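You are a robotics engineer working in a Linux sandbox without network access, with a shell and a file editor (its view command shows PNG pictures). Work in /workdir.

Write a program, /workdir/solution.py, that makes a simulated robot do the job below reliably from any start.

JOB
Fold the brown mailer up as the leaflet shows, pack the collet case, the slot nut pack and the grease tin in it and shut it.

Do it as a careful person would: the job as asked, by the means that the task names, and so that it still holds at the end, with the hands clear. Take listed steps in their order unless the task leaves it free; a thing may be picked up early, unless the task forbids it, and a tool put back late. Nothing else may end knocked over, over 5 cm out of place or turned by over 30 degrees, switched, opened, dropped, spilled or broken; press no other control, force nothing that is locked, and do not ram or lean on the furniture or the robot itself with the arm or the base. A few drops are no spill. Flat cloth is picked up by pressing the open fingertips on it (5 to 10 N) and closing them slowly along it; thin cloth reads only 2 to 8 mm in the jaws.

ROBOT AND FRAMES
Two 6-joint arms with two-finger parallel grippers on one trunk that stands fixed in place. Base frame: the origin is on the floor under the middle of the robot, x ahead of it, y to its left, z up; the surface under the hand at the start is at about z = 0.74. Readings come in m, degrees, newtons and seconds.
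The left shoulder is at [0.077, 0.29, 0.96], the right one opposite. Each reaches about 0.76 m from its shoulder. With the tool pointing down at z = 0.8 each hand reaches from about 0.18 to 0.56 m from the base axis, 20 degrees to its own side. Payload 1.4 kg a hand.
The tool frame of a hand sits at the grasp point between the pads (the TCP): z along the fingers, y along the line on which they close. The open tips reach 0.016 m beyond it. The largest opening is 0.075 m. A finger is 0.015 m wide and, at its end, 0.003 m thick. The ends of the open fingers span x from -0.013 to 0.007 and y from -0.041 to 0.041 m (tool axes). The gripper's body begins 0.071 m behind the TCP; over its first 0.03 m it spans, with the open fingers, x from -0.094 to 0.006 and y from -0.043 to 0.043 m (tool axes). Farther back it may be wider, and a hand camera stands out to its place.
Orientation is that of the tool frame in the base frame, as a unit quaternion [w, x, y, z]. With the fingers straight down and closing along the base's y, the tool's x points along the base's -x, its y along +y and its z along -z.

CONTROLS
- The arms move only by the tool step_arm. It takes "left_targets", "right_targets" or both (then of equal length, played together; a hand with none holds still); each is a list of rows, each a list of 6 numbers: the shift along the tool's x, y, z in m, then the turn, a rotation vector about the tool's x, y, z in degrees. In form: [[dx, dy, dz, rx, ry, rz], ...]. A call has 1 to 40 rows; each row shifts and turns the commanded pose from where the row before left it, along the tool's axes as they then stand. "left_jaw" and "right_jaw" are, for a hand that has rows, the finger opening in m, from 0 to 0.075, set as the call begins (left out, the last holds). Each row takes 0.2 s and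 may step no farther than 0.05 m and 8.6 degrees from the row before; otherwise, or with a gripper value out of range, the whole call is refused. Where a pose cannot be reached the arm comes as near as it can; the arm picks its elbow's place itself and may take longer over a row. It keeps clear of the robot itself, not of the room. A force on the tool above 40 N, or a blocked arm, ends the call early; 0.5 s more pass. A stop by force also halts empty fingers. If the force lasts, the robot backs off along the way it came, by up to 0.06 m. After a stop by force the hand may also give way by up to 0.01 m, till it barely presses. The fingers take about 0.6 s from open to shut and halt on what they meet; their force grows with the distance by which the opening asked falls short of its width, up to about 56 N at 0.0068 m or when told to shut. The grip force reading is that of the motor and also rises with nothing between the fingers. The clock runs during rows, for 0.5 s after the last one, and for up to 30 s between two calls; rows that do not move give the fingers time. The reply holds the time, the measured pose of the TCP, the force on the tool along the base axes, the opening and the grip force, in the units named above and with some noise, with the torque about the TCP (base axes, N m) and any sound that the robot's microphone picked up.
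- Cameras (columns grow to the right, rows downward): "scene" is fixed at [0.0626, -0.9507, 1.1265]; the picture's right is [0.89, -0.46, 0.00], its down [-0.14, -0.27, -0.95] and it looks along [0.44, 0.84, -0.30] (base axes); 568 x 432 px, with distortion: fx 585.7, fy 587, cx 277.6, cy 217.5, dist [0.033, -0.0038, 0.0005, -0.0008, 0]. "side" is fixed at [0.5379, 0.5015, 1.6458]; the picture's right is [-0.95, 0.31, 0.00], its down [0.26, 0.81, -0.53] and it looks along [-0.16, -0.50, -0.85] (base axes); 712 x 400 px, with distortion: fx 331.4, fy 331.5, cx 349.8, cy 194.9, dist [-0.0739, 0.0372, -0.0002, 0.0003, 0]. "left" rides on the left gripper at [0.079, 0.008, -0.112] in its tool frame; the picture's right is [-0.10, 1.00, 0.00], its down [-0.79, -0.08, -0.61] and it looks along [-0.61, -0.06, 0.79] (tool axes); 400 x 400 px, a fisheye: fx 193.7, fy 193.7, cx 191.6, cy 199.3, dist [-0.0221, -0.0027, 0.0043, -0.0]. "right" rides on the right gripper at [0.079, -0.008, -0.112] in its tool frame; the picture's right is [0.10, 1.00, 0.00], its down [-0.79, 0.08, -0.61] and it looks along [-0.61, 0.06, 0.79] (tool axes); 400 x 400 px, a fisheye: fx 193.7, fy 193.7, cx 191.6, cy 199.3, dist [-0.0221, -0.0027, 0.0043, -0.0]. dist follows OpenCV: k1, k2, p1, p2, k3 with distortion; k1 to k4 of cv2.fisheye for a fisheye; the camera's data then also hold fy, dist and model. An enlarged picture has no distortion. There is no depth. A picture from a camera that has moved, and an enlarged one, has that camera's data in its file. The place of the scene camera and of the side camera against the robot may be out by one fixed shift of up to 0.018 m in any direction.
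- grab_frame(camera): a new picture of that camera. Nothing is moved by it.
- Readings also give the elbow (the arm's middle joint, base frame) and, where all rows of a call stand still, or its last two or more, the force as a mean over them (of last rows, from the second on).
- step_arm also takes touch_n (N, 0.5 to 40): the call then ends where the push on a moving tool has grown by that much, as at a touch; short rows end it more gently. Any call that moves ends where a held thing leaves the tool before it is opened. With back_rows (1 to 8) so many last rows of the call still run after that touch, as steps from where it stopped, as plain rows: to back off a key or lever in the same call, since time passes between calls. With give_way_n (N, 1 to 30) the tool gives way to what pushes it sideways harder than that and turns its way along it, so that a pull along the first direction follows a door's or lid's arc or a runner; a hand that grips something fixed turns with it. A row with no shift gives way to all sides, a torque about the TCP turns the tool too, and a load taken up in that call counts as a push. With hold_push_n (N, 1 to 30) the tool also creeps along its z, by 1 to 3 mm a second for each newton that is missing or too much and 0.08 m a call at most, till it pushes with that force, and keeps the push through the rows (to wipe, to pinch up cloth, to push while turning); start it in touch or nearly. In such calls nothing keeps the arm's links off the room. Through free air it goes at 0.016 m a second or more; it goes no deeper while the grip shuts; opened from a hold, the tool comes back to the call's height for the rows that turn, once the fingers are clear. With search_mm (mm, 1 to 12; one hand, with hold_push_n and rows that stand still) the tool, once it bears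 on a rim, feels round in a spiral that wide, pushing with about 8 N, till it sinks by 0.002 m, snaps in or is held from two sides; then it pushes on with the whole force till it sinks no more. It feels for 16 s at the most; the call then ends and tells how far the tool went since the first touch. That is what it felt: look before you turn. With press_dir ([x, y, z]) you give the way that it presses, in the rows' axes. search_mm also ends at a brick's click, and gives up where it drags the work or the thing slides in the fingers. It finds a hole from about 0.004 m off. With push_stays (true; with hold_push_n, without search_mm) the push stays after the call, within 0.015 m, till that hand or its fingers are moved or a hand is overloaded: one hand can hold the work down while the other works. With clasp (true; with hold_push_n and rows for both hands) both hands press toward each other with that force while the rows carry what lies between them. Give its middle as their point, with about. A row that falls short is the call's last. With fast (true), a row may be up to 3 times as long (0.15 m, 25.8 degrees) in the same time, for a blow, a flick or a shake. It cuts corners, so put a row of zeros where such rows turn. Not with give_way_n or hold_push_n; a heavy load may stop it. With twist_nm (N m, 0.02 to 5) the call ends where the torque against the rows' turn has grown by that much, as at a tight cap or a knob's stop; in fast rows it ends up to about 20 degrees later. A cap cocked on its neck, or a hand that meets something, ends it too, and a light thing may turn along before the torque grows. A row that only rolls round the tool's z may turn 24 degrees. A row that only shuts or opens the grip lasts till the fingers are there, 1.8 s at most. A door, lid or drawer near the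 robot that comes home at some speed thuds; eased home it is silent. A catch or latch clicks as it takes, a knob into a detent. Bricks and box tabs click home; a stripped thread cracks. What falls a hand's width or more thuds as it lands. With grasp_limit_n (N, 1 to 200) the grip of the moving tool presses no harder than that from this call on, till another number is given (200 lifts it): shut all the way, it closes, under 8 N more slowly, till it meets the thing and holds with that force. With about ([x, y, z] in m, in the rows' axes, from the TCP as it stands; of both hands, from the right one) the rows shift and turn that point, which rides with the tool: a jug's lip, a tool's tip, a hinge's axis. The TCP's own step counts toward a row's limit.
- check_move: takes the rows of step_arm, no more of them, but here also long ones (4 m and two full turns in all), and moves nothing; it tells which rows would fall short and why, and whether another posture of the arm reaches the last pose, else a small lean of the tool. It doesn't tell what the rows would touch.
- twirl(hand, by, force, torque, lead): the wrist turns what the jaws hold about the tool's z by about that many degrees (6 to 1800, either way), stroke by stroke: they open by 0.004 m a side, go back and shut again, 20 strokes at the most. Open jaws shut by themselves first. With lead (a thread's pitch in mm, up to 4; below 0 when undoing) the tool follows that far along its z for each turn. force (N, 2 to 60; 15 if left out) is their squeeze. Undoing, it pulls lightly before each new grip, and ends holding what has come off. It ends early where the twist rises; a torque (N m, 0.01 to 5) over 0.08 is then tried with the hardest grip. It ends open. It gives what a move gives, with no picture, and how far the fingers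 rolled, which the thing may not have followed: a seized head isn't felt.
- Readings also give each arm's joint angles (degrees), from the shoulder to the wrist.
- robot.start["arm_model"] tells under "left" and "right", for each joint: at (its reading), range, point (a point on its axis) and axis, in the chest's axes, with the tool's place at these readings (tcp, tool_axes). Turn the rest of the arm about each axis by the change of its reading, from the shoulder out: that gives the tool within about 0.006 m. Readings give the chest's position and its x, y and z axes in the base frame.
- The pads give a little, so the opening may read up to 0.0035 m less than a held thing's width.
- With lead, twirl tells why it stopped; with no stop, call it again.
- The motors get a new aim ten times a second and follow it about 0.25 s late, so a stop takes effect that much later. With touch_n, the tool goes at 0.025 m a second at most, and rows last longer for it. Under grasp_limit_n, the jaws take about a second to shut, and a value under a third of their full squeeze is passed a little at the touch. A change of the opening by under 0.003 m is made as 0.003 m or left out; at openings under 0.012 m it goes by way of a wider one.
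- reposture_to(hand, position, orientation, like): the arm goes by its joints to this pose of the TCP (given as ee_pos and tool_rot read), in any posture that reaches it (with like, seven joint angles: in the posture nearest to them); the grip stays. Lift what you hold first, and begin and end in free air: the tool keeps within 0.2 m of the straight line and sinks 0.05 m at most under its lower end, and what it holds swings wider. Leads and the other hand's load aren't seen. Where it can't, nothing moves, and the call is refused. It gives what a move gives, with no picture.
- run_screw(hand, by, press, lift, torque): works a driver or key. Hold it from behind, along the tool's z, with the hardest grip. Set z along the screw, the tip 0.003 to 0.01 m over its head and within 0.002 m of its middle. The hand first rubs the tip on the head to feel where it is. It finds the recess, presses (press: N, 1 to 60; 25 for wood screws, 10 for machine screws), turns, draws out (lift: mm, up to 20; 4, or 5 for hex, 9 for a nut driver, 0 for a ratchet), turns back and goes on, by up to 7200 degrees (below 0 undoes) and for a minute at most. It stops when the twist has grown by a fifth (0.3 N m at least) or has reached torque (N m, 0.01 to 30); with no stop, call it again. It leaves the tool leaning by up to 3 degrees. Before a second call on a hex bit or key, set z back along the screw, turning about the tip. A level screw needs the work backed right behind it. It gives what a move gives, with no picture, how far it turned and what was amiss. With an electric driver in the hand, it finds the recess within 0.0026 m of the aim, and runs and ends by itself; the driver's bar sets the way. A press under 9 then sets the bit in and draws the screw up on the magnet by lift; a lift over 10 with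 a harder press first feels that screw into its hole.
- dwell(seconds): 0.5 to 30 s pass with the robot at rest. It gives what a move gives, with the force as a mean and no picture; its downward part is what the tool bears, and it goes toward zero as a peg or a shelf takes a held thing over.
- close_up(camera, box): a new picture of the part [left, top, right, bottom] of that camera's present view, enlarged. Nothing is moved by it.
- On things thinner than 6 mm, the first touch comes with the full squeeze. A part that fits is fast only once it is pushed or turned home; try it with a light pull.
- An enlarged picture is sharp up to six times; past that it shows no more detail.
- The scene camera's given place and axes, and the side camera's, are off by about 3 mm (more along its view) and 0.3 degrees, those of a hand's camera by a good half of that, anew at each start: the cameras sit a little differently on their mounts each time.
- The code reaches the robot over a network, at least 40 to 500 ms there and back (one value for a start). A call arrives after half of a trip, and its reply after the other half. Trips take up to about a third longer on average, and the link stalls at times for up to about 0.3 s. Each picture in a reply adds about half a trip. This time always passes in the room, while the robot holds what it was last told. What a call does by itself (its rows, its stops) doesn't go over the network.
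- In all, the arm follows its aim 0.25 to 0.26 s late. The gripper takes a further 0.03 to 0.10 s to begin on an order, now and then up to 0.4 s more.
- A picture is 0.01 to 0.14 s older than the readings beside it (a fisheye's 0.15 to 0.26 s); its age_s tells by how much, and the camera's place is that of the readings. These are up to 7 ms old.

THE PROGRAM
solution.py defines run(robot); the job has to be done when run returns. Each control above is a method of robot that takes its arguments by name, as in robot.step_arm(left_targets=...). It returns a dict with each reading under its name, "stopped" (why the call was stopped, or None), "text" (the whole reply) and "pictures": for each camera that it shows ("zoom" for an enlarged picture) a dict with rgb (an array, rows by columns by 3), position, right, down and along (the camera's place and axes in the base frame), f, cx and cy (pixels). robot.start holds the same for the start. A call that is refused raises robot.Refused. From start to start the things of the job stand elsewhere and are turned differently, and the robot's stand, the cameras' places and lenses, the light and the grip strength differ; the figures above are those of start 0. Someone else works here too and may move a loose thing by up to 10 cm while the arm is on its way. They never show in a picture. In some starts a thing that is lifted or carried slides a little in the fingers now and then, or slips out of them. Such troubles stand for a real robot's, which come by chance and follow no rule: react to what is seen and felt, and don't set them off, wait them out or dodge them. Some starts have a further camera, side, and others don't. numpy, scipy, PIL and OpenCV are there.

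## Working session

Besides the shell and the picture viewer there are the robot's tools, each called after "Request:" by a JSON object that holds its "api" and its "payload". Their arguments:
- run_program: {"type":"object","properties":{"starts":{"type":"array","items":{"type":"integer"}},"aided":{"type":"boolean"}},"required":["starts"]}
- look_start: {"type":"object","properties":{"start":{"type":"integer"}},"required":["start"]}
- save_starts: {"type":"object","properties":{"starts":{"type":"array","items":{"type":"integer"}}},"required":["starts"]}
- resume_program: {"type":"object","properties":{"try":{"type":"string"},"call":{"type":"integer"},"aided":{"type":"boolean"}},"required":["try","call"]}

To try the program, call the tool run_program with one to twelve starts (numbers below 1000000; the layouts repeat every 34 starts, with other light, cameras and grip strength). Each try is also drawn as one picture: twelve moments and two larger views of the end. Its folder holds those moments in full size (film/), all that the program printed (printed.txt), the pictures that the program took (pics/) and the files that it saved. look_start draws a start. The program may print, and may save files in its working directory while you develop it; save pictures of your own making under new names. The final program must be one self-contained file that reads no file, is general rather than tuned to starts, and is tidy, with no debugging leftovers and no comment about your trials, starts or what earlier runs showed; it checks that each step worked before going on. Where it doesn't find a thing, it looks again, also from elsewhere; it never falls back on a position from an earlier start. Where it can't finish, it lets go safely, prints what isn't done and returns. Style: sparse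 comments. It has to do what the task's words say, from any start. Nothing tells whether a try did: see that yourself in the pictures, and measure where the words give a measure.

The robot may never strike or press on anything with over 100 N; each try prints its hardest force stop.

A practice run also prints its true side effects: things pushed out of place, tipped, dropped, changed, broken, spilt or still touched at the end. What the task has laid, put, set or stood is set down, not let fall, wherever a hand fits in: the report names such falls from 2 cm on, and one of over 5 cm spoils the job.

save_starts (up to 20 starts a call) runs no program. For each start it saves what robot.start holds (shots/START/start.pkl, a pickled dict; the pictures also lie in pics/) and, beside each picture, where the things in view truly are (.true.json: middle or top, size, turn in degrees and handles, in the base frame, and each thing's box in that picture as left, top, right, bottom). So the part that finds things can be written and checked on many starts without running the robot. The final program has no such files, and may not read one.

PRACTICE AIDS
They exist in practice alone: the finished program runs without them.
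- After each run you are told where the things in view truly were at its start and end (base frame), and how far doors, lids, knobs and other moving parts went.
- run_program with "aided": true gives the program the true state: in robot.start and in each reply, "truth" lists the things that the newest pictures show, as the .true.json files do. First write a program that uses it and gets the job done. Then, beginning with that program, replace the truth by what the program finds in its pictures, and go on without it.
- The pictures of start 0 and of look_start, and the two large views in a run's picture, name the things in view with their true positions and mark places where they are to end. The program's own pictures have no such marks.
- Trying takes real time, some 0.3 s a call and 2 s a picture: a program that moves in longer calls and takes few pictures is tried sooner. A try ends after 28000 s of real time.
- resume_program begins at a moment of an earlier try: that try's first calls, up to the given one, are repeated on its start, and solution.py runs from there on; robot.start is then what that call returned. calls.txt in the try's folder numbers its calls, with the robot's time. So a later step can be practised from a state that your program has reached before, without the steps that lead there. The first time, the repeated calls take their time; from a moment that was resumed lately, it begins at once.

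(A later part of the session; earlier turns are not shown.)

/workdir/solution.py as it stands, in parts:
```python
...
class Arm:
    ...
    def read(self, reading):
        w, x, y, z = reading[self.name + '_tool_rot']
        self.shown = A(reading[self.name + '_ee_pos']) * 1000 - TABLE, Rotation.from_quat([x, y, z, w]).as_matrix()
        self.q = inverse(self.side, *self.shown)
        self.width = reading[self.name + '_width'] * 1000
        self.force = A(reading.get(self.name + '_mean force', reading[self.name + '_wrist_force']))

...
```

```bash
cd /workdir && cp solution.py tmp/final_186.py && rm -rf tmp/src_186 && cp -r src tmp/src_186 && wc solution.py && python3 -c "import ast;ast.parse(open('solution.py').read())" && ls
```

```text
  2051  13160 102389 solution.py
__pycache__
dev
pics
runs
shots
solution.py
src
start0
tmp
```

Request:
{"api": "run_program", "payload": {"starts": [705,715,684,686,689,690,682,683,685,687,688,691]}}

```text
start 705: the program ran to its end; ended at 1129 s after 1006 calls; force stops 0; side effects: none; picture: runs/186_start705/film.png
truly, at the start (base frame, m): brown mailer middle [0.367, -0.035, 0.741], turned -25.0 degrees; collet case middle [0.222, -0.348, 0.75], turned -17.0 degrees; brown mailer inside top [0.369, -0.031, 0.743], turned -25.0 degrees; slot nut pack middle [0.253, -0.206, 0.751], turned -170.0 degrees; grease tin middle [0.238, 0.28, 0.749], turned -63.0 degrees; brown mailer left back ear middle [0.299, 0.085, 0.741], turned to 0.0 degrees (shut 90.0, open 0.0); brown mailer left lid wing middle [0.345, 0.154, 0.741], turned to 0.0 degrees (shut 90.0, open 0.0); brown mailer left outer wall middle [0.259, 0.017, 0.741], turned to -0.0 degrees (shut 90.0, open 0.0); brown mailer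 back wall middle [0.402, 0.038, 0.741], turned to -0.0 degrees (shut 90.0, open 0.0); brown mailer left wall top middle [0.232, 0.029, 0.741], turned to 0.0 degrees (shut 90.0, open 0.0); brown mailer lid middle [0.436, 0.109, 0.741], turned to -0.0 degrees (shut 90.0, open 0.0); brown mailer left inner wall middle [0.206, 0.042, 0.741], turned to 0.0 degrees (shut 90.0, open 0.0); brown mailer tuck flap middle [0.468, 0.177, 0.741], turned to -0.0 degrees (shut 90.0, open 0.0); brown mailer left front ear middle [0.231, -0.058, 0.741], turned to -0.0 degrees (shut 90.0, open 0.0); brown mailer front wall middle [0.333, -0.107, 0.741], turned to 0.0 degrees (shut 90.0, open 0.0); brown mailer right front ear middle [0.436, -0.155, 0.741], turned to -0.0 degrees (shut 90.0, open 0.0)
truly, at the end (base frame, m): brown mailer middle [0.402, 0.033, 0.741], turned -88.0 degrees; collet case middle [0.396, -0.021, 0.753], turned -176.0 degrees; slot nut pack middle [0.396, 0.086, 0.754], turned -180.0 degrees; grease tin middle [0.391, 0.035, 0.752], turned 40.0 degrees; leaflet middle [0.46, -0.486, 0.873], turned -103.0 degrees; brown mailer left wall top middle [0.399, 0.123, 0.794], turned to 93.5 degrees (shut 90.0, open 0.0); brown mailer left outer wall middle [0.399, 0.127, 0.768], turned to 89.5 degrees (shut 90.0, open 0.0); brown mailer left lid wing middle [0.4, 0.116, 0.773], turned to 88.7 degrees (shut 90.0, open 0.0); brown mailer left inner wall middle [0.399, 0.119, 0.768], turned to 85.8 degrees (shut 90.0, open 0.0); brown mailer left back ear middle [0.429, 0.124, 0.766], turned to 89.5 degrees (shut 90.0, open 0.0); brown mailer right wall top middle [0.405, -0.057, 0.794], turned to 93.4 degrees (shut 90.0, open 0.0); door lever middle [0.556, 0.561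, 1.021], turned to -0.0 degrees (shut 0.0, open 40.0); brown mailer right front ear middle [0.375, -0.058, 0.767], turned to 89.5 degrees (shut 90.0, open 0.0); brown mailer right outer wall middle [0.406, -0.06, 0.768], turned to 89.5 degrees (shut 90.0, open 0.0); brown mailer lid middle [0.403, 0.033, 0.792], turned to 91.1 degrees (shut 90.0, open 0.0); brown mailer front wall middle [0.348, 0.031, 0.768], turned to 89.1 degrees (shut 90.0, open 0.0)
truly, parts that move: brown mailer left back ear turns from 90 (shut) to 0 (open) degrees: 0 at the start, -3.6 to 131 on the way, 89.5 at the end; brown mailer left lid wing turns from 90 (shut) to 0 (open) degrees: 0 at the start, -6.7 to 90.1 on the way, 88.7 at the end; brown mailer left outer wall turns from 90 (shut) to 0 (open) degrees: -0 at the start, -2.6 to 90.7 on the way, 89.5 at the end; brown mailer back wall turns from 90 (shut) to 0 (open) degrees: -0 at the start, -0.1 to 91.5 on the way, 91.4 at the end; brown mailer left wall top turns from 90 (shut) to 0 (open) degrees: 0 at the start, -0.3 to 98.7 on the way, 93.5 at the end; brown mailer lid turns from 90 (shut) to 0 (open) degrees: -0 at the start, -1.3 to 91.2 on the way, 91.1 at the end; brown mailer left inner wall turns from 90 (shut) to 0 (open) degrees: 0 at the start, -0.2 to 111.3 on the way, 85.8 at the end; brown mailer tuck flap turns from 90 (shut) to 0 (open) degrees: -0 at the start, -0 to 133 on the way, 88.4 at the end
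picking up the collet case: it has moved
The mailer is folded, packed and shut.

start 715: the program ran to its end; ended at 1388 s after 835 calls; force stops 0; side effects: none; picture: runs/186_start715/film.png
truly, at the start (base frame, m): brown mailer middle [0.347, -0.02, 0.741], turned -66.0 degrees; collet case middle [0.295, -0.468, 0.75], turned 141.0 degrees; brown mailer inside top [0.351, -0.019, 0.743], turned -66.0 degrees; slot nut pack middle [0.256, -0.348, 0.751], turned 100.0 degrees; grease tin middle [0.246, 0.261, 0.749], turned -39.0 degrees; brown mailer left front ear middle [0.229, 0.051, 0.741], turned to -0.0 degrees (shut 90.0, open 0.0); brown mailer left outer wall middle [0.298, 0.089, 0.741], turned to -0.0 degrees (shut 90.0, open 0.0); brown mailer front wall middle [0.274, -0.053, 0.741], turned to 0.0 degrees (shut 90.0, open 0.0); brown mailer left wall top middle [0.286, 0.117, 0.741], turned to 0.0 degrees (shut 90.0, open 0.0); brown mailer left inner wall middle [0.274, 0.143, 0.741], turned to 0.0 degrees (shut 90.0, open 0.0); brown mailer left back ear middle [0.373, 0.115, 0.741], turned to 0.0 degrees (shut 90.0, open 0.0); brown mailer right front ear middle [0.321, -0.156, 0.741], turned to -0.0 degrees (shut 90.0, open 0.0); brown mailer back wall middle [0.421, 0.012, 0.741], turned to -0.0 degrees (shut 90.0, open 0.0); brown mailer right inner wall middle [0.42, -0.184, 0.741], turned to 0.0 degrees (shut 90.0, open 0.0); brown mailer right wall top middle [0.408, -0.157, 0.741], turned to 0.0 degrees (shut 90.0, open 0.0); brown mailer right outer wall middle [0.396, -0.13, 0.741], turned to -0.0 degrees (shut 90.0, open 0.0)
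truly, at the end (base frame, m): brown mailer middle [0.406, 0.031, 0.741], turned -90.0 degrees; collet case middle [0.405, -0.021, 0.753], turned -178.0 degrees; brown mailer inside top [0.41, 0.031, 0.743], turned -90.0 degrees; slot nut pack middle [0.401, 0.085, 0.754], turned 178.0 degrees; grease tin middle [0.393, 0.033, 0.752], turned 61.0 degrees; brown mailer left wall top middle [0.406, 0.121, 0.794], turned to 93.6 degrees (shut 90.0, open 0.0); leaflet middle [0.465, -0.536, 0.873], turned -90.0 degrees; brown mailer left front ear middle [0.375, 0.121, 0.767], turned to 89.5 degrees (shut 90.0, open 0.0); brown mailer left outer wall middle [0.406, 0.124, 0.768], turned to 89.5 degrees (shut 90.0, open 0.0); brown mailer left lid wing middle [0.406, 0.113, 0.773], turned to 88.7 degrees (shut 90.0, open 0.0); brown mailer left inner wall middle [0.406, 0.117, 0.768], turned to 85.6 degrees (shut 90.0, open 0.0); brown mailer left back ear middle [0.436, 0.121, 0.766], turned to 89.5 degrees (shut 90.0, open 0.0); brown mailer right wall top middle [0.407, -0.059, 0.794], turned to 93.5 degrees (shut 90.0, open 0.0); brown mailer right front ear middle [0.376, -0.06, 0.767], turned to 89.5 degrees (shut 90.0, open 0.0); brown mailer right outer wall middle [0.407, -0.063, 0.768], turned to 89.5 degrees (shut 90.0, open 0.0); brown mailer right inner wall middle [0.407, -0.056, 0.768], turned to 85.7 degrees (shut 90.0, open 0.0)
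truly, parts that move: brown mailer left front ear turns from 90 (shut) to 0 (open) degrees: -0 at the start, -5.3 to 148.7 on the way, 89.5 at the end; brown mailer left outer wall turns from 90 (shut) to 0 (open) degrees: -0 at the start, -1.5 to 90.7 on the way, 89.5 at the end; brown mailer front wall turns from 90 (shut) to 0 (open) degrees: 0 at the start, 0 to 139.6 on the way, 89.1 at the end; brown mailer left wall top turns from 90 (shut) to 0 (open) degrees: 0 at the start, -0.2 to 98.6 on the way, 93.6 at the end; brown mailer left inner wall turns from 90 (shut) to 0 (open) degrees: 0 at the start, -0.1 to 102.7 on the way, 85.6 at the end; brown mailer left back ear turns from 90 (shut) to 0 (open) degrees: 0 at the start, -3.6 to 131.6 on the way, 89.5 at the end; brown mailer right front ear turns from 90 (shut) to 0 (open) degrees: -0 at the start, -10.2 to 142.6 on the way, 89.5 at the end; brown mailer back wall turns from 90 (shut) to 0 (open) degrees: -0 at the start, -0 to 91.5 on the way, 91.4 at the end
The mailer is folded, packed and shut.

start 684: the program ran to its end; ended at 1286 s after 1096 calls; force stops 0; side effects: none; picture: runs/186_start684/film.png
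truly, at the start (base frame, m): brown mailer middle [0.405, 0.03, 0.741], turned 28.0 degrees; collet case middle [0.373, -0.226, 0.75], turned 2.0 degrees; brown mailer inside top [0.403, 0.033, 0.743], turned 28.0 degrees; slot nut pack middle [0.225, -0.219, 0.751], turned 157.0 degrees; grease tin middle [0.266, 0.38, 0.749], turned -174.0 degrees; brown mailer lid middle [0.33, 0.171, 0.741], turned to -0.0 degrees (shut 90.0, open 0.0); brown mailer tuck flap middle [0.294, 0.237, 0.741], turned to -0.0 degrees (shut 90.0, open 0.0); brown mailer right lid wing middle [0.418, 0.219, 0.741], turned to 0.0 degrees (shut 90.0, open 0.0); brown mailer back wall middle [0.367, 0.101, 0.741], turned to -0.0 degrees (shut 90.0, open 0.0); brown mailer right back ear middle [0.467, 0.153, 0.741], turned to 0.0 degrees (shut 90.0, open 0.0); brown mailer left lid wing middle [0.24, 0.124, 0.741], turned to 0.0 degrees (shut 90.0, open 0.0); brown mailer left inner wall middle [0.246, -0.054, 0.741], turned to 0.0 degrees (shut 90.0, open 0.0); brown mailer left wall top middle [0.272, -0.041, 0.741], turned to 0.0 degrees (shut 90.0, open 0.0); brown mailer left outer wall middle [0.299, -0.027, 0.741], turned to -0.0 degrees (shut 90.0, open 0.0); brown mailer left front ear middle [0.342, -0.093, 0.741], turned to -0.0 degrees (shut 90.0, open 0.0); brown mailer left back ear middle [0.267, 0.046, 0.741], turned to 0.0 degrees (shut 90.0, open 0.0)
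truly, at the end (base frame, m): brown mailer middle [0.409, 0.035, 0.741], turned -91.0 degrees; collet case middle [0.405, -0.015, 0.753], turned -2.0 degrees; brown mailer inside top [0.413, 0.035, 0.743], turned -91.0 degrees; slot nut pack middle [0.406, 0.091, 0.754], turned 177.0 degrees; grease tin middle [0.391, 0.038, 0.752], turned 86.0 degrees; leaflet middle [0.505, -0.482, 0.873], turned -90.0 degrees; brown mailer left wall top middle [0.411, 0.125, 0.794], turned to 93.5 degrees (shut 90.0, open 0.0); brown mailer left front ear middle [0.38, 0.126, 0.767], turned to 89.5 degrees (shut 90.0, open 0.0); brown mailer left outer wall middle [0.411, 0.129, 0.768], turned to 89.5 degrees (shut 90.0, open 0.0); brown mailer left lid wing middle [0.411, 0.118, 0.773], turned to 88.7 degrees (shut 90.0, open 0.0); brown mailer left inner wall middle [0.411, 0.122, 0.768], turned to 85.7 degrees (shut 90.0, open 0.0); brown mailer left back ear middle [0.44, 0.125, 0.766], turned to 89.5 degrees (shut 90.0, open 0.0); brown mailer right wall top middle [0.407, -0.055, 0.794], turned to 93.1 degrees (shut 90.0, open 0.0); brown mailer lid middle [0.409, 0.035, 0.792], turned to 91.1 degrees (shut 90.0, open 0.0); brown mailer right front ear middle [0.376, -0.054, 0.767], turned to 89.5 degrees (shut 90.0, open 0.0); brown mailer front wall middle [0.354, 0.036, 0.768], turned to 89.1 degrees (shut 90.0, open 0.0)
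truly, parts that move: brown mailer lid turns from 90 (shut) to 0 (open) degrees: -0 at the start, -1.2 to 91.1 on the way, 91.1 at the end; brown mailer tuck flap turns from 90 (shut) to 0 (open) degrees: -0 at the start, -0 to 136.5 on the way, 88.4 at the end; brown mailer right lid wing turns from 90 (shut) to 0 (open) degrees: 0 at the start, 0 to 91.5 on the way, 88.7 at the end; brown mailer back wall turns from 90 (shut) to 0 (open) degrees: -0 at the start, -0 to 91.5 on the way, 91.4 at the end; brown mailer right back ear turns from 90 (shut) to 0 (open) degrees: 0 at the start, -1.1 to 135.7 on the way, 89.5 at the end; brown mailer left lid wing turns from 90 (shut) to 0 (open) degrees: 0 at the start, -5.4 to 90.2 on the way, 88.7 at the end; brown mailer left inner wall turns from 90 (shut) to 0 (open) degrees: 0 at the start, -0.4 to 103 on the way, 85.7 at the end; brown mailer left wall top turns from 90 (shut) to 0 (open) degrees: 0 at the start, -0.5 to 98.6 on the way, 93.5 at the end
bringing the mailer into place: a finger slips off the edge
bringing the mailer into place: a finger slips off the edge
rolling a side wall in: the finger slips off the edge
carrying the slot nut pack: stopped in row 7 (right hand): the held thing left the tool; the commanded pose is now the measured one
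The mailer is folded, packed and shut.

start 686: the program ran to its end; ended at 1213 s after 809 calls; force stops 0; side effects: none; picture: runs/186_start686/film.png
truly, at the start (base frame, m): brown mailer middle [0.261, -0.083, 0.741], turned -70.0 degrees; collet case middle [0.414, -0.29, 0.75], turned -52.0 degrees; brown mailer inside top [0.265, -0.081, 0.743], turned -70.0 degrees; slot nut pack middle [0.319, -0.429, 0.751], turned -125.0 degrees; grease tin middle [0.32, 0.252, 0.749], turned -158.0 degrees; brown mailer left back ear middle [0.296, 0.051, 0.741], turned to 0.0 degrees (shut 90.0, open 0.0); brown mailer left outer wall middle [0.22, 0.03, 0.741], turned to -0.0 degrees (shut 90.0, open 0.0); brown mailer back wall middle [0.337, -0.055, 0.741], turned to -0.0 degrees (shut 90.0, open 0.0); brown mailer left wall top middle [0.209, 0.058, 0.741], turned to 0.0 degrees (shut 90.0, open 0.0); brown mailer left inner wall middle [0.199, 0.086, 0.741], turned to 0.0 degrees (shut 90.0, open 0.0); brown mailer left lid wing middle [0.377, 0.067, 0.741], turned to 0.0 degrees (shut 90.0, open 0.0); brown mailer left front ear middle [0.147, -0.003, 0.741], turned to -0.0 degrees (shut 90.0, open 0.0); brown mailer lid middle [0.411, -0.028, 0.741], turned to -0.0 degrees (shut 90.0, open 0.0); brown mailer front wall middle [0.185, -0.11, 0.741], turned to 0.0 degrees (shut 90.0, open 0.0); brown mailer right inner wall middle [0.322, -0.251, 0.741], turned to 0.0 degrees (shut 90.0, open 0.0); brown mailer right wall top middle [0.312, -0.224, 0.741], turned to 0.0 degrees (shut 90.0, open 0.0)
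truly, at the end (base frame, m): brown mailer middle [0.401, 0.025, 0.741], turned -91.0 degrees; collet case middle [0.397, -0.03, 0.753], turned 3.0 degrees; brown mailer inside top [0.405, 0.025, 0.743], turned -91.0 degrees; slot nut pack middle [0.394, 0.078, 0.754], turned -3.0 degrees; grease tin middle [0.392, 0.025, 0.752], turned -106.0 degrees; brown mailer left wall top middle [0.403, 0.116, 0.794], turned to 93.5 degrees (shut 90.0, open 0.0); brown mailer left front ear middle [0.372, 0.116, 0.767], turned to 89.5 degrees (shut 90.0, open 0.0); brown mailer left outer wall middle [0.403, 0.119, 0.768], turned to 89.5 degrees (shut 90.0, open 0.0); brown mailer left lid wing middle [0.403, 0.108, 0.773], turned to 88.7 degrees (shut 90.0, open 0.0); brown mailer left inner wall middle [0.403, 0.112, 0.768], turned to 85.8 degrees (shut 90.0, open 0.0); brown mailer left back ear middle [0.433, 0.115, 0.766], turned to 89.5 degrees (shut 90.0, open 0.0); brown mailer right wall top middle [0.399, -0.065, 0.794], turned to 93.8 degrees (shut 90.0, open 0.0); door lever middle [0.556, 0.561, 1.021], turned to -0.0 degrees (shut 0.0, open 40.0); brown mailer right outer wall middle [0.399, -0.068, 0.768], turned to 89.5 degrees (shut 90.0, open 0.0); leaflet middle [0.526, -0.573, 0.873], turned -87.0 degrees; brown mailer right inner wall middle [0.399, -0.061, 0.768], turned to 85.5 degrees (shut 90.0, open 0.0)
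truly, parts that move: brown mailer left back ear turns from 90 (shut) to 0 (open) degrees: 0 at the start, -3.6 to 131.8 on the way, 89.5 at the end; brown mailer left outer wall turns from 90 (shut) to 0 (open) degrees: -0 at the start, -2.4 to 90.7 on the way, 89.5 at the end; brown mailer back wall turns from 90 (shut) to 0 (open) degrees: -0 at the start, -0.1 to 91.5 on the way, 91.4 at the end; brown mailer left wall top turns from 90 (shut) to 0 (open) degrees: 0 at the start, 0 to 99.4 on the way, 93.5 at the end; brown mailer left inner wall turns from 90 (shut) to 0 (open) degrees: 0 at the start, 0 to 107.1 on the way, 85.8 at the end; brown mailer left lid wing turns from 90 (shut) to 0 (open) degrees: 0 at the start, -4 to 91.8 on the way, 88.7 at the end; brown mailer left front ear turns from 90 (shut) to 0 (open) degrees: -0 at the start, -5 to 146.4 on the way, 89.5 at the end; brown mailer lid turns from 90 (shut) to 0 (open) degrees: -0 at the start, -1.3 to 91.1 on the way, 91.1 at the end
The mailer is folded, packed and shut.

start 689: the program ran to its end; ended at 941 s after 838 calls; force stops 1, the hardest at 40 N; side effects: none; picture: runs/186_start689/film.png
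truly, at the start (base frame, m): brown mailer middle [0.358, 0.008, 0.741], turned -91.0 degrees; collet case middle [0.331, -0.247, 0.75], turned 106.0 degrees; brown mailer inside top [0.362, 0.008, 0.743], turned -91.0 degrees; slot nut pack middle [0.457, -0.354, 0.751], turned -76.0 degrees; grease tin middle [0.347, 0.286, 0.749], turned -118.0 degrees; brown mailer left front ear middle [0.281, 0.123, 0.741], turned to -0.0 degrees (shut 90.0, open 0.0); brown mailer left outer wall middle [0.361, 0.128, 0.741], turned to -0.0 degrees (shut 90.0, open 0.0); brown mailer left wall top middle [0.361, 0.158, 0.741], turned to 0.0 degrees (shut 90.0, open 0.0); brown mailer front wall middle [0.278, 0.01, 0.741], turned to 0.0 degrees (shut 90.0, open 0.0); brown mailer left inner wall middle [0.362, 0.187, 0.741], turned to 0.0 degrees (shut 90.0, open 0.0); brown mailer right front ear middle [0.276, -0.104, 0.741], turned to -0.0 degrees (shut 90.0, open 0.0); brown mailer right inner wall middle [0.354, -0.171, 0.741], turned to 0.0 degrees (shut 90.0, open 0.0); brown mailer right wall top middle [0.354, -0.142, 0.741], turned to 0.0 degrees (shut 90.0, open 0.0); brown mailer left back ear middle [0.44, 0.12, 0.741], turned to 0.0 degrees (shut 90.0, open 0.0); brown mailer right outer wall middle [0.355, -0.112, 0.741], turned to -0.0 degrees (shut 90.0, open 0.0); brown mailer back wall middle [0.438, 0.006, 0.741], turned to -0.0 degrees (shut 90.0, open 0.0)
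truly, at the end (base frame, m): brown mailer middle [0.407, 0.037, 0.741], turned -88.0 degrees; collet case middle [0.407, -0.015, 0.753], turned -175.0 degrees; brown mailer inside top [0.411, 0.037, 0.743], turned -88.0 degrees; slot nut pack middle [0.401, 0.091, 0.754], turned 1.0 degrees; grease tin middle [0.395, 0.037, 0.752], turned -68.0 degrees; brown mailer left wall top middle [0.404, 0.127, 0.794], turned to 93.5 degrees (shut 90.0, open 0.0); brown mailer left front ear middle [0.373, 0.126, 0.767], turned to 89.5 degrees (shut 90.0, open 0.0); brown mailer left outer wall middle [0.404, 0.13, 0.768], turned to 89.5 degrees (shut 90.0, open 0.0); brown mailer left lid wing middle [0.404, 0.119, 0.773], turned to 88.7 degrees (shut 90.0, open 0.0); brown mailer left inner wall middle [0.404, 0.123, 0.768], turned to 85.8 degrees (shut 90.0, open 0.0); brown mailer left back ear middle [0.433, 0.128, 0.766], turned to 89.5 degrees (shut 90.0, open 0.0); brown mailer right wall top middle [0.411, -0.053, 0.794], turned to 93.5 degrees (shut 90.0, open 0.0); brown mailer right front ear middle [0.38, -0.055, 0.767], turned to 89.5 degrees (shut 90.0, open 0.0); brown mailer right outer wall middle [0.411, -0.057, 0.768], turned to 89.5 degrees (shut 90.0, open 0.0); brown mailer lid middle [0.408, 0.037, 0.792], turned to 91.1 degrees (shut 90.0, open 0.0); leaflet middle [0.633, -0.409, 0.873], turned -88.0 degrees
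truly, parts that move: brown mailer left front ear turns from 90 (shut) to 0 (open) degrees: -0 at the start, -5.9 to 143 on the way, 89.5 at the end; brown mailer left outer wall turns from 90 (shut) to 0 (open) degrees: -0 at the start, -4.6 to 90.7 on the way, 89.5 at the end; brown mailer left wall top turns from 90 (shut) to 0 (open) degrees: 0 at the start, -0.3 to 98.8 on the way, 93.5 at the end; brown mailer front wall turns from 90 (shut) to 0 (open) degrees: 0 at the start, 0 to 139.2 on the way, 89.1 at the end; brown mailer left inner wall turns from 90 (shut) to 0 (open) degrees: 0 at the start, -0.2 to 110.7 on the way, 85.8 at the end; brown mailer right front ear turns from 90 (shut) to 0 (open) degrees: -0 at the start, -9.4 to 143.1 on the way, 89.5 at the end; brown mailer right inner wall turns from 90 (shut) to 0 (open) degrees: 0 at the start, -0.2 to 111.3 on the way, 85.7 at the end; brown mailer right wall top turns from 90 (shut) to 0 (open) degrees: 0 at the start, -0.3 to 95 on the way, 93.5 at the end
picking up the grease tin: it has moved
The mailer is folded, packed and shut.

start 690: the program ran to its end; ended at 994 s after 893 calls; force stops 0; side effects: none; picture: runs/186_start690/film.png
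truly, at the start (base frame, m): brown mailer middle [0.462, 0.123, 0.741], turned 64.0 degrees; collet case middle [0.329, -0.218, 0.75], turned -178.0 degrees; brown mailer inside top [0.458, 0.125, 0.743], turned 64.0 degrees; slot nut pack middle [0.427, -0.278, 0.751], turned 33.0 degrees; grease tin middle [0.36, 0.404, 0.749], turned 18.0 degrees; brown mailer lid middle [0.318, 0.192, 0.741], turned to -0.0 degrees (shut 90.0, open 0.0); brown mailer back wall middle [0.389, 0.158, 0.741], turned to -0.0 degrees (shut 90.0, open 0.0); brown mailer right lid wing middle [0.361, 0.284, 0.741], turned to 0.0 degrees (shut 90.0, open 0.0); brown mailer tuck flap middle [0.25, 0.225, 0.741], turned to -0.0 degrees (shut 90.0, open 0.0); brown mailer left inner wall middle [0.384, -0.038, 0.741], turned to 0.0 degrees (shut 90.0, open 0.0); brown mailer right back ear middle [0.44, 0.259, 0.741], turned to 0.0 degrees (shut 90.0, open 0.0); brown mailer left lid wing middle [0.273, 0.102, 0.741], turned to 0.0 degrees (shut 90.0, open 0.0); brown mailer left wall top middle [0.396, -0.012, 0.741], turned to 0.0 degrees (shut 90.0, open 0.0); brown mailer left back ear middle [0.341, 0.055, 0.741], turned to 0.0 degrees (shut 90.0, open 0.0); brown mailer left outer wall middle [0.409, 0.015, 0.741], turned to -0.0 degrees (shut 90.0, open 0.0); brown mailer right outer wall middle [0.514, 0.231, 0.741], turned to -0.0 degrees (shut 90.0, open 0.0)
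truly, at the end (base frame, m): brown mailer middle [0.402, 0.033, 0.741], turned -90.0 degrees; collet case middle [0.399, -0.02, 0.753], turned -180.0 degrees; brown mailer inside top [0.406, 0.033, 0.743], turned -90.0 degrees; slot nut pack middle [0.399, 0.088, 0.754], turned -1.0 degrees; grease tin middle [0.391, 0.035, 0.752], turned 19.0 degrees; brown mailer left wall top middle [0.402, 0.124, 0.794], turned to 93.3 degrees (shut 90.0, open 0.0); brown mailer left front ear middle [0.372, 0.123, 0.767], turned to 89.5 degrees (shut 90.0, open 0.0); brown mailer left outer wall middle [0.402, 0.127, 0.768], turned to 89.5 degrees (shut 90.0, open 0.0); brown mailer left lid wing middle [0.403, 0.116, 0.773], turned to 88.7 degrees (shut 90.0, open 0.0); brown mailer left inner wall middle [0.402, 0.12, 0.768], turned to 86.0 degrees (shut 90.0, open 0.0); brown mailer left back ear middle [0.432, 0.123, 0.766], turned to 89.5 degrees (shut 90.0, open 0.0); leaflet middle [0.589, -0.382, 0.873], turned -91.0 degrees; brown mailer right wall top middle [0.403, -0.057, 0.794], turned to 93.4 degrees (shut 90.0, open 0.0); brown mailer right outer wall middle [0.403, -0.06, 0.768], turned to 89.5 degrees (shut 90.0, open 0.0); brown mailer lid middle [0.403, 0.033, 0.792], turned to 91.2 degrees (shut 90.0, open 0.0); brown mailer right inner wall middle [0.403, -0.053, 0.768], turned to 85.8 degrees (shut 90.0, open 0.0)
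truly, parts that move: brown mailer lid turns from 90 (shut) to 0 (open) degrees: -0 at the start, -1.1 to 91.2 on the way, 91.2 at the end; brown mailer back wall turns from 90 (shut) to 0 (open) degrees: -0 at the start, -0 to 91.5 on the way, 91.3 at the end; brown mailer right lid wing turns from 90 (shut) to 0 (open) degrees: 0 at the start, -0.1 to 91.1 on the way, 88.7 at the end; brown mailer tuck flap turns from 90 (shut) to 0 (open) degrees: -0 at the start, -0 to 136.8 on the way, 88.3 at the end; brown mailer left inner wall turns from 90 (shut) to 0 (open) degrees: 0 at the start, -0.1 to 107.7 on the way, 86 at the end; brown mailer right back ear turns from 90 (shut) to 0 (open) degrees: 0 at the start, -0.9 to 137.4 on the way, 89.5 at the end; brown mailer left lid wing turns from 90 (shut) to 0 (open) degrees: 0 at the start, -7 to 91 on the way, 88.7 at the end; brown mailer left wall top turns from 90 (shut) to 0 (open) degrees: 0 at the start, -0.1 to 98.5 on the way, 93.3 at the end
The mailer is folded, packed and shut.

start 682: the program ran to its end; ended at 1509 s after 980 calls; force stops 0; side effects: none; picture: runs/186_start682/film.png
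truly, at the start (base frame, m): brown mailer middle [0.283, -0.072, 0.741], turned -112.0 degrees; collet case middle [0.224, -0.449, 0.75], turned -112.0 degrees; brown mailer inside top [0.287, -0.074, 0.743], turned -112.0 degrees; slot nut pack middle [0.312, -0.319, 0.751], turned -54.0 degrees; grease tin middle [0.291, 0.329, 0.749], turned 121.0 degrees; brown mailer front wall middle [0.209, -0.042, 0.741], turned to 0.0 degrees (shut 90.0, open 0.0); leaflet middle [0.5, -0.502, 0.873], turned -87.0 degrees; brown mailer left outer wall middle [0.328, 0.039, 0.741], turned to -0.0 degrees (shut 90.0, open 0.0); brown mailer left front ear middle [0.252, 0.063, 0.741], turned to -0.0 degrees (shut 90.0, open 0.0); brown mailer left wall top middle [0.339, 0.067, 0.741], turned to 0.0 degrees (shut 90.0, open 0.0); brown mailer back wall middle [0.358, -0.102, 0.741], turned to -0.0 degrees (shut 90.0, open 0.0); brown mailer left back ear middle [0.399, 0.004, 0.741], turned to 0.0 degrees (shut 90.0, open 0.0); brown mailer left inner wall middle [0.35, 0.094, 0.741], turned to 0.0 degrees (shut 90.0, open 0.0); brown mailer right front ear middle [0.168, -0.148, 0.741], turned to -0.0 degrees (shut 90.0, open 0.0); brown mailer right outer wall middle [0.239, -0.184, 0.741], turned to -0.0 degrees (shut 90.0, open 0.0); brown mailer right lid wing middle [0.395, -0.226, 0.741], turned to 0.0 degrees (shut 90.0, open 0.0)
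truly, at the end (base frame, m): brown mailer middle [0.409, 0.04, 0.741], turned -88.0 degrees; collet case middle [0.408, -0.011, 0.753], turned -178.0 degrees; slot nut pack middle [0.403, 0.096, 0.754], turned -2.0 degrees; grease tin middle [0.397, 0.044, 0.752], turned -149.0 degrees; brown mailer left wall top middle [0.405, 0.131, 0.794], turned to 93.0 degrees (shut 90.0, open 0.0); leaflet middle [0.5, -0.502, 0.873], turned -87.0 degrees; brown mailer left front ear middle [0.375, 0.129, 0.767], turned to 89.5 degrees (shut 90.0, open 0.0); brown mailer left outer wall middle [0.405, 0.134, 0.768], turned to 89.5 degrees (shut 90.0, open 0.0); brown mailer left lid wing middle [0.406, 0.123, 0.773], turned to 88.7 degrees (shut 90.0, open 0.0); brown mailer left inner wall middle [0.406, 0.127, 0.768], turned to 86.2 degrees (shut 90.0, open 0.0); brown mailer left back ear middle [0.435, 0.132, 0.766], turned to 89.5 degrees (shut 90.0, open 0.0); brown mailer right wall top middle [0.413, -0.05, 0.794], turned to 93.5 degrees (shut 90.0, open 0.0); brown mailer right outer wall middle [0.413, -0.053, 0.768], turned to 89.5 degrees (shut 90.0, open 0.0); brown mailer right inner wall middle [0.413, -0.046, 0.768], turned to 85.8 degrees (shut 90.0, open 0.0); brown mailer right lid wing middle [0.413, -0.042, 0.773], turned to 88.7 degrees (shut 90.0, open 0.0); brown mailer lid middle [0.409, 0.04, 0.792], turned to 91.1 degrees (shut 90.0, open 0.0)
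truly, parts that move: brown mailer front wall turns from 90 (shut) to 0 (open) degrees: 0 at the start, 0 to 139.6 on the way, 89 at the end; brown mailer left outer wall turns from 90 (shut) to 0 (open) degrees: -0 at the start, -3.8 to 90.5 on the way, 89.5 at the end; brown mailer left front ear turns from 90 (shut) to 0 (open) degrees: -0 at the start, -4.6 to 149 on the way, 89.5 at the end; brown mailer left wall top turns from 90 (shut) to 0 (open) degrees: 0 at the start, -0.6 to 98.7 on the way, 93 at the end; brown mailer back wall turns from 90 (shut) to 0 (open) degrees: -0 at the start, -0 to 91.5 on the way, 91.4 at the end; brown mailer left back ear turns from 90 (shut) to 0 (open) degrees: 0 at the start, -4.6 to 133 on the way, 89.5 at the end; brown mailer left inner wall turns from 90 (shut) to 0 (open) degrees: 0 at the start, -0.5 to 104.9 on the way, 86.2 at the end; brown mailer right front ear turns from 90 (shut) to 0 (open) degrees: -0 at the start, -10.2 to 143.4 on the way, 89.5 at the end
raising the front wall: the finger slips off the edge
The mailer is folded, packed and shut.

start 683: the program ran to its end; ended at 1136 s after 782 calls; force stops 0; side effects: none; picture: runs/186_start683/film.png
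truly, at the start (base frame, m): brown mailer middle [0.487, -0.063, 0.741], turned -45.0 degrees; collet case middle [0.449, -0.235, 0.75], turned 55.0 degrees; brown mailer inside top [0.49, -0.06, 0.743], turned -45.0 degrees; slot nut pack middle [0.445, -0.448, 0.751], turned 28.0 degrees; grease tin middle [0.465, 0.199, 0.749], turned -141.0 degrees; brown mailer left inner wall middle [0.361, 0.063, 0.741], turned to 0.0 degrees (shut 90.0, open 0.0); brown mailer left wall top middle [0.381, 0.043, 0.741], turned to 0.0 degrees (shut 90.0, open 0.0); brown mailer left front ear middle [0.351, -0.039, 0.741], turned to -0.0 degrees (shut 90.0, open 0.0); brown mailer left outer wall middle [0.402, 0.022, 0.741], turned to -0.0 degrees (shut 90.0, open 0.0); brown mailer left back ear middle [0.463, 0.073, 0.741], turned to 0.0 degrees (shut 90.0, open 0.0); brown mailer front wall middle [0.43, -0.12, 0.741], turned to 0.0 degrees (shut 90.0, open 0.0); brown mailer left lid wing middle [0.529, 0.122, 0.741], turned to 0.0 degrees (shut 90.0, open 0.0); brown mailer back wall middle [0.544, -0.006, 0.741], turned to -0.0 degrees (shut 90.0, open 0.0); brown mailer right front ear middle [0.511, -0.2, 0.741], turned to -0.0 degrees (shut 90.0, open 0.0); brown mailer lid middle [0.6, 0.049, 0.741], turned to -0.0 degrees (shut 90.0, open 0.0); brown mailer right outer wall middle [0.572, -0.148, 0.741], turned to -0.0 degrees (shut 90.0, open 0.0)
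truly, at the end (base frame, m): brown mailer middle [0.399, 0.028, 0.741], turned -88.0 degrees; collet case middle [0.401, -0.023, 0.753], turned 2.0 degrees; brown mailer inside top [0.403, 0.028, 0.743], turned -88.0 degrees; slot nut pack middle [0.395, 0.083, 0.754], turned -2.0 degrees; brown mailer left wall top middle [0.396, 0.118, 0.794], turned to 93.8 degrees (shut 90.0, open 0.0); brown mailer left front ear middle [0.365, 0.117, 0.767], turned to 89.5 degrees (shut 90.0, open 0.0); brown mailer left outer wall middle [0.396, 0.121, 0.768], turned to 89.5 degrees (shut 90.0, open 0.0); brown mailer left lid wing middle [0.397, 0.11, 0.773], turned to 88.7 degrees (shut 90.0, open 0.0); brown mailer left inner wall middle [0.396, 0.114, 0.768], turned to 85.4 degrees (shut 90.0, open 0.0); brown mailer left back ear middle [0.426, 0.119, 0.766], turned to 89.5 degrees (shut 90.0, open 0.0); brown mailer right wall top middle [0.402, -0.062, 0.794], turned to 93.4 degrees (shut 90.0, open 0.0); brown mailer right front ear middle [0.371, -0.063, 0.767], turned to 89.5 degrees (shut 90.0, open 0.0); brown mailer right outer wall middle [0.402, -0.066, 0.768], turned to 89.5 degrees (shut 90.0, open 0.0); brown mailer right inner wall middle [0.402, -0.059, 0.768], turned to 85.8 degrees (shut 90.0, open 0.0); brown mailer right lid wing middle [0.402, -0.055, 0.773], turned to 88.7 degrees (shut 90.0, open 0.0); brown mailer lid middle [0.4, 0.028, 0.792], turned to 91.2 degrees (shut 90.0, open 0.0)
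truly, parts that move: brown mailer left inner wall turns from 90 (shut) to 0 (open) degrees: 0 at the start, -0.1 to 96.9 on the way, 85.4 at the end; brown mailer left wall top turns from 90 (shut) to 0 (open) degrees: 0 at the start, -0.3 to 98.4 on the way, 93.8 at the end; brown mailer left front ear turns from 90 (shut) to 0 (open) degrees: -0 at the start, -5.6 to 141.9 on the way, 89.5 at the end; brown mailer left outer wall turns from 90 (shut) to 0 (open) degrees: -0 at the start, -0.6 to 90.5 on the way, 89.5 at the end; brown mailer left back ear turns from 90 (shut) to 0 (open) degrees: 0 at the start, -4.6 to 133 on the way, 89.5 at the end; brown mailer front wall turns from 90 (shut) to 0 (open) degrees: 0 at the start, 0 to 139.7 on the way, 89.1 at the end; brown mailer left lid wing turns from 90 (shut) to 0 (open) degrees: 0 at the start, -6.4 to 91.3 on the way, 88.7 at the end; brown mailer back wall turns from 90 (shut) to 0 (open) degrees: -0 at the start, -0.1 to 91.5 on the way, 91.4 at the end
The mailer is folded, packed and shut.

start 685: the program ran to its end; ended at 1036 s after 923 calls; force stops 0; side effects: none; picture: runs/186_start685/film.png
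truly, at the start (base frame, m): brown mailer middle [0.312, 0.102, 0.741], turned -85.0 degrees; collet case middle [0.511, -0.063, 0.75], turned 64.0 degrees; brown mailer inside top [0.316, 0.102, 0.743], turned -85.0 degrees; slot nut pack middle [0.349, -0.186, 0.751], turned -163.0 degrees; grease tin middle [0.267, 0.401, 0.749], turned 10.0 degrees; brown mailer right front ear middle [0.243, -0.018, 0.741], turned to -0.0 degrees (shut 90.0, open 0.0); brown mailer right wall top middle [0.325, -0.047, 0.741], turned to 0.0 degrees (shut 90.0, open 0.0); brown mailer right outer wall middle [0.322, -0.018, 0.741], turned to -0.0 degrees (shut 90.0, open 0.0); brown mailer right inner wall middle [0.327, -0.076, 0.741], turned to 0.0 degrees (shut 90.0, open 0.0); brown mailer right back ear middle [0.4, -0.004, 0.741], turned to 0.0 degrees (shut 90.0, open 0.0); brown mailer left wall top middle [0.299, 0.251, 0.741], turned to 0.0 degrees (shut 90.0, open 0.0); brown mailer front wall middle [0.232, 0.095, 0.741], turned to 0.0 degrees (shut 90.0, open 0.0); brown mailer left outer wall middle [0.302, 0.222, 0.741], turned to -0.0 degrees (shut 90.0, open 0.0); brown mailer left inner wall middle [0.297, 0.281, 0.741], turned to 0.0 degrees (shut 90.0, open 0.0); brown mailer left back ear middle [0.381, 0.222, 0.741], turned to 0.0 degrees (shut 90.0, open 0.0); brown mailer left front ear middle [0.223, 0.208, 0.741], turned to -0.0 degrees (shut 90.0, open 0.0)
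truly, at the end (base frame, m): brown mailer middle [0.402, 0.032, 0.741], turned -90.0 degrees; collet case middle [0.396, -0.022, 0.753], turned 0.0 degrees; slot nut pack middle [0.392, 0.084, 0.754], turned 178.0 degrees; grease tin middle [0.39, 0.032, 0.752], turned -58.0 degrees; brown mailer left wall top middle [0.401, 0.122, 0.794], turned to 93.4 degrees (shut 90.0, open 0.0); leaflet middle [0.552, -0.366, 0.873], turned -93.0 degrees; brown mailer left front ear middle [0.37, 0.122, 0.767], turned to 89.5 degrees (shut 90.0, open 0.0); brown mailer left outer wall middle [0.401, 0.125, 0.768], turned to 89.5 degrees (shut 90.0, open 0.0); brown mailer left lid wing middle [0.401, 0.114, 0.773], turned to 88.7 degrees (shut 90.0, open 0.0); brown mailer left inner wall middle [0.401, 0.118, 0.768], turned to 85.9 degrees (shut 90.0, open 0.0); brown mailer left back ear middle [0.431, 0.122, 0.766], turned to 89.5 degrees (shut 90.0, open 0.0); brown mailer right wall top middle [0.402, -0.059, 0.794], turned to 93.5 degrees (shut 90.0, open 0.0); brown mailer right front ear middle [0.371, -0.059, 0.767], turned to 89.5 degrees (shut 90.0, open 0.0); brown mailer right outer wall middle [0.402, -0.062, 0.768], turned to 89.5 degrees (shut 90.0, open 0.0); brown mailer right inner wall middle [0.402, -0.055, 0.768], turned to 85.8 degrees (shut 90.0, open 0.0); brown mailer right lid wing middle [0.402, -0.051, 0.773], turned to 88.7 degrees (shut 90.0, open 0.0)
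truly, parts that move: brown mailer right front ear turns from 90 (shut) to 0 (open) degrees: -0 at the start, -10.2 to 144.6 on the way, 89.5 at the end; brown mailer right wall top turns from 90 (shut) to 0 (open) degrees: 0 at the start, -0.7 to 95 on the way, 93.5 at the end; brown mailer right outer wall turns from 90 (shut) to 0 (open) degrees: -0 at the start, -0.1 to 90.5 on the way, 89.5 at the end; brown mailer right inner wall turns from 90 (shut) to 0 (open) degrees: 0 at the start, -0.5 to 108.7 on the way, 85.8 at the end; brown mailer right back ear turns from 90 (shut) to 0 (open) degrees: 0 at the start, -1.1 to 133.4 on the way, 89.5 at the end; brown mailer left wall top turns from 90 (shut) to 0 (open) degrees: 0 at the start, -0.6 to 98.6 on the way, 93.4 at the end; brown mailer front wall turns from 90 (shut) to 0 (open) degrees: 0 at the start, 0 to 139.6 on the way, 89.1 at the end; brown mailer left outer wall turns from 90 (shut) to 0 (open) degrees: -0 at the start, -1.9 to 90.7 on the way, 89.5 at the end
picking up the slot nut pack: it has moved
carrying the slot nut pack: stopped in row 15 (right hand): the held thing left the tool; the commanded pose is now the measured one
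carrying the grease tin: stopped in row 15 (left hand): the held thing left the tool; the commanded pose is now the measured one
The mailer is folded, packed and shut.

start 687: the program ran to its end; ended at 1097 s after 873 calls; force stops 0; side effects: none; picture: runs/186_start687/film.png
truly, at the start (base frame, m): brown mailer middle [0.259, 0.145, 0.741], turned -93.0 degrees; collet case middle [0.298, -0.142, 0.75], turned 0.0 degrees; brown mailer inside top [0.263, 0.145, 0.743], turned -93.0 degrees; slot nut pack middle [0.473, -0.068, 0.751], turned -118.0 degrees; grease tin middle [0.419, 0.348, 0.749], turned -87.0 degrees; brown mailer right wall top middle [0.251, -0.004, 0.741], turned to 0.0 degrees (shut 90.0, open 0.0); brown mailer right outer wall middle [0.253, 0.025, 0.741], turned to -0.0 degrees (shut 90.0, open 0.0); brown mailer right inner wall middle [0.25, -0.034, 0.741], turned to 0.0 degrees (shut 90.0, open 0.0); brown mailer right back ear middle [0.332, 0.028, 0.741], turned to 0.0 degrees (shut 90.0, open 0.0); brown mailer right front ear middle [0.174, 0.036, 0.741], turned to -0.0 degrees (shut 90.0, open 0.0); brown mailer left wall top middle [0.267, 0.295, 0.741], turned to 0.0 degrees (shut 90.0, open 0.0); brown mailer left outer wall middle [0.265, 0.265, 0.741], turned to -0.0 degrees (shut 90.0, open 0.0); brown mailer right lid wing middle [0.414, 0.036, 0.741], turned to 0.0 degrees (shut 90.0, open 0.0); brown mailer left inner wall middle [0.268, 0.324, 0.741], turned to 0.0 degrees (shut 90.0, open 0.0); brown mailer left back ear middle [0.344, 0.254, 0.741], turned to 0.0 degrees (shut 90.0, open 0.0); brown mailer back wall middle [0.34, 0.141, 0.741], turned to -0.0 degrees (shut 90.0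, open 0.0)
truly, at the end (base frame, m): brown mailer middle [0.413, 0.022, 0.741], turned -93.0 degrees; collet case middle [0.403, -0.027, 0.753], turned 178.0 degrees; brown mailer inside top [0.417, 0.022, 0.743], turned -93.0 degrees; slot nut pack middle [0.412, 0.079, 0.754], turned 171.0 degrees; grease tin middle [0.404, 0.027, 0.752], turned -89.0 degrees; brown mailer left wall top middle [0.418, 0.112, 0.794], turned to 93.7 degrees (shut 90.0, open 0.0); leaflet middle [0.546, -0.435, 0.873], turned -90.0 degrees; brown mailer left front ear middle [0.387, 0.114, 0.767], turned to 89.5 degrees (shut 90.0, open 0.0); brown mailer left outer wall middle [0.418, 0.116, 0.768], turned to 89.5 degrees (shut 90.0, open 0.0); brown mailer left lid wing middle [0.417, 0.104, 0.773], turned to 88.7 degrees (shut 90.0, open 0.0); brown mailer left inner wall middle [0.418, 0.108, 0.768], turned to 85.6 degrees (shut 90.0, open 0.0); brown mailer left back ear middle [0.448, 0.11, 0.766], turned to 89.5 degrees (shut 90.0, open 0.0); brown mailer right wall top middle [0.407, -0.068, 0.794], turned to 93.6 degrees (shut 90.0, open 0.0); brown mailer right front ear middle [0.377, -0.066, 0.767], turned to 89.5 degrees (shut 90.0, open 0.0); brown mailer right outer wall middle [0.407, -0.071, 0.768], turned to 89.5 degrees (shut 90.0, open 0.0); brown mailer right inner wall middle [0.408, -0.064, 0.768], turned to 85.6 degrees (shut 90.0, open 0.0)
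truly, parts that move: brown mailer right wall top turns from 90 (shut) to 0 (open) degrees: 0 at the start, -0.2 to 95 on the way, 93.6 at the end; brown mailer right outer wall turns from 90 (shut) to 0 (open) degrees: -0 at the start, -0.4 to 90.5 on the way, 89.5 at the end; brown mailer right inner wall turns from 90 (shut) to 0 (open) degrees: 0 at the start, -0.2 to 109.1 on the way, 85.6 at the end; brown mailer right back ear turns from 90 (shut) to 0 (open) degrees: 0 at the start, -1.2 to 137.3 on the way, 89.5 at the end; brown mailer right front ear turns from 90 (shut) to 0 (open) degrees: -0 at the start, -10 to 144.6 on the way, 89.5 at the end; brown mailer left wall top turns from 90 (shut) to 0 (open) degrees: 0 at the start, -0.5 to 98.7 on the way, 93.7 at the end; brown mailer left outer wall turns from 90 (shut) to 0 (open) degrees: -0 at the start, -0.5 to 90.6 on the way, 89.5 at the end; brown mailer right lid wing turns from 90 (shut) to 0 (open) degrees: 0 at the start, 0 to 90.9 on the way, 88.7 at the end
The mailer is folded, packed and shut.

start 688: the program ran to its end; ended at 1084 s after 954 calls; force stops 0; side effects: none; picture: runs/186_start688/film.png
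truly, at the start (base frame, m): brown mailer middle [0.318, 0.165, 0.741], turned 171.0 degrees; collet case middle [0.482, 0.022, 0.75], turned -100.0 degrees; brown mailer inside top [0.318, 0.161, 0.743], turned 171.0 degrees; slot nut pack middle [0.362, -0.258, 0.751], turned 118.0 degrees; grease tin middle [0.405, 0.39, 0.749], turned -63.0 degrees; brown mailer front wall middle [0.33, 0.244, 0.741], turned to 0.0 degrees (shut 90.0, open 0.0); brown mailer tuck flap middle [0.282, -0.067, 0.741], turned to -0.0 degrees (shut 90.0, open 0.0); brown mailer lid middle [0.294, 0.007, 0.741], turned to -0.0 degrees (shut 90.0, open 0.0); brown mailer right lid wing middle [0.194, 0.022, 0.741], turned to 0.0 degrees (shut 90.0, open 0.0); brown mailer right front ear middle [0.218, 0.261, 0.741], turned to -0.0 degrees (shut 90.0, open 0.0); brown mailer left front ear middle [0.442, 0.226, 0.741], turned to -0.0 degrees (shut 90.0, open 0.0); brown mailer left lid wing middle [0.394, -0.009, 0.741], turned to 0.0 degrees (shut 90.0, open 0.0); brown mailer right outer wall middle [0.2, 0.183, 0.741], turned to -0.0 degrees (shut 90.0, open 0.0); brown mailer back wall middle [0.306, 0.085, 0.741], turned to -0.0 degrees (shut 90.0, open 0.0); brown mailer left outer wall middle [0.437, 0.147, 0.741], turned to -0.0 degrees (shut 90.0, open 0.0); brown mailer right wall top middle [0.17, 0.188, 0.741], turned to -0.0 degrees (shut 90.0, open 0.0)
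truly, at the end (base frame, m): brown mailer middle [0.399, 0.064, 0.741], turned -85.0 degrees; collet case middle [0.398, 0.011, 0.753], turned 7.0 degrees; brown mailer inside top [0.403, 0.065, 0.743], turned -85.0 degrees; slot nut pack middle [0.387, 0.119, 0.754], turned -176.0 degrees; grease tin middle [0.384, 0.064, 0.752], turned -57.0 degrees; leaflet middle [0.517, -0.387, 0.873], turned -93.0 degrees; brown mailer left wall top middle [0.391, 0.154, 0.794], turned to 93.6 degrees (shut 90.0, open 0.0); brown mailer left front ear middle [0.361, 0.151, 0.767], turned to 89.5 degrees (shut 90.0, open 0.0); brown mailer left outer wall middle [0.391, 0.157, 0.768], turned to 89.5 degrees (shut 90.0, open 0.0); brown mailer left lid wing middle [0.392, 0.146, 0.773], turned to 88.7 degrees (shut 90.0, open 0.0); brown mailer left inner wall middle [0.392, 0.15, 0.768], turned to 85.6 degrees (shut 90.0, open 0.0); brown mailer left back ear middle [0.421, 0.156, 0.766], turned to 89.5 degrees (shut 90.0, open 0.0); brown mailer lid middle [0.399, 0.064, 0.792], turned to 91.1 degrees (shut 90.0, open 0.0); brown mailer front wall middle [0.345, 0.06, 0.768], turned to 89.1 degrees (shut 90.0, open 0.0); brown mailer tuck flap middle [0.348, 0.06, 0.767], turned to 88.4 degrees (shut 90.0, open 0.0); brown mailer back wall middle [0.452, 0.069, 0.768], turned to 91.4 degrees (shut 90.0, open 0.0)
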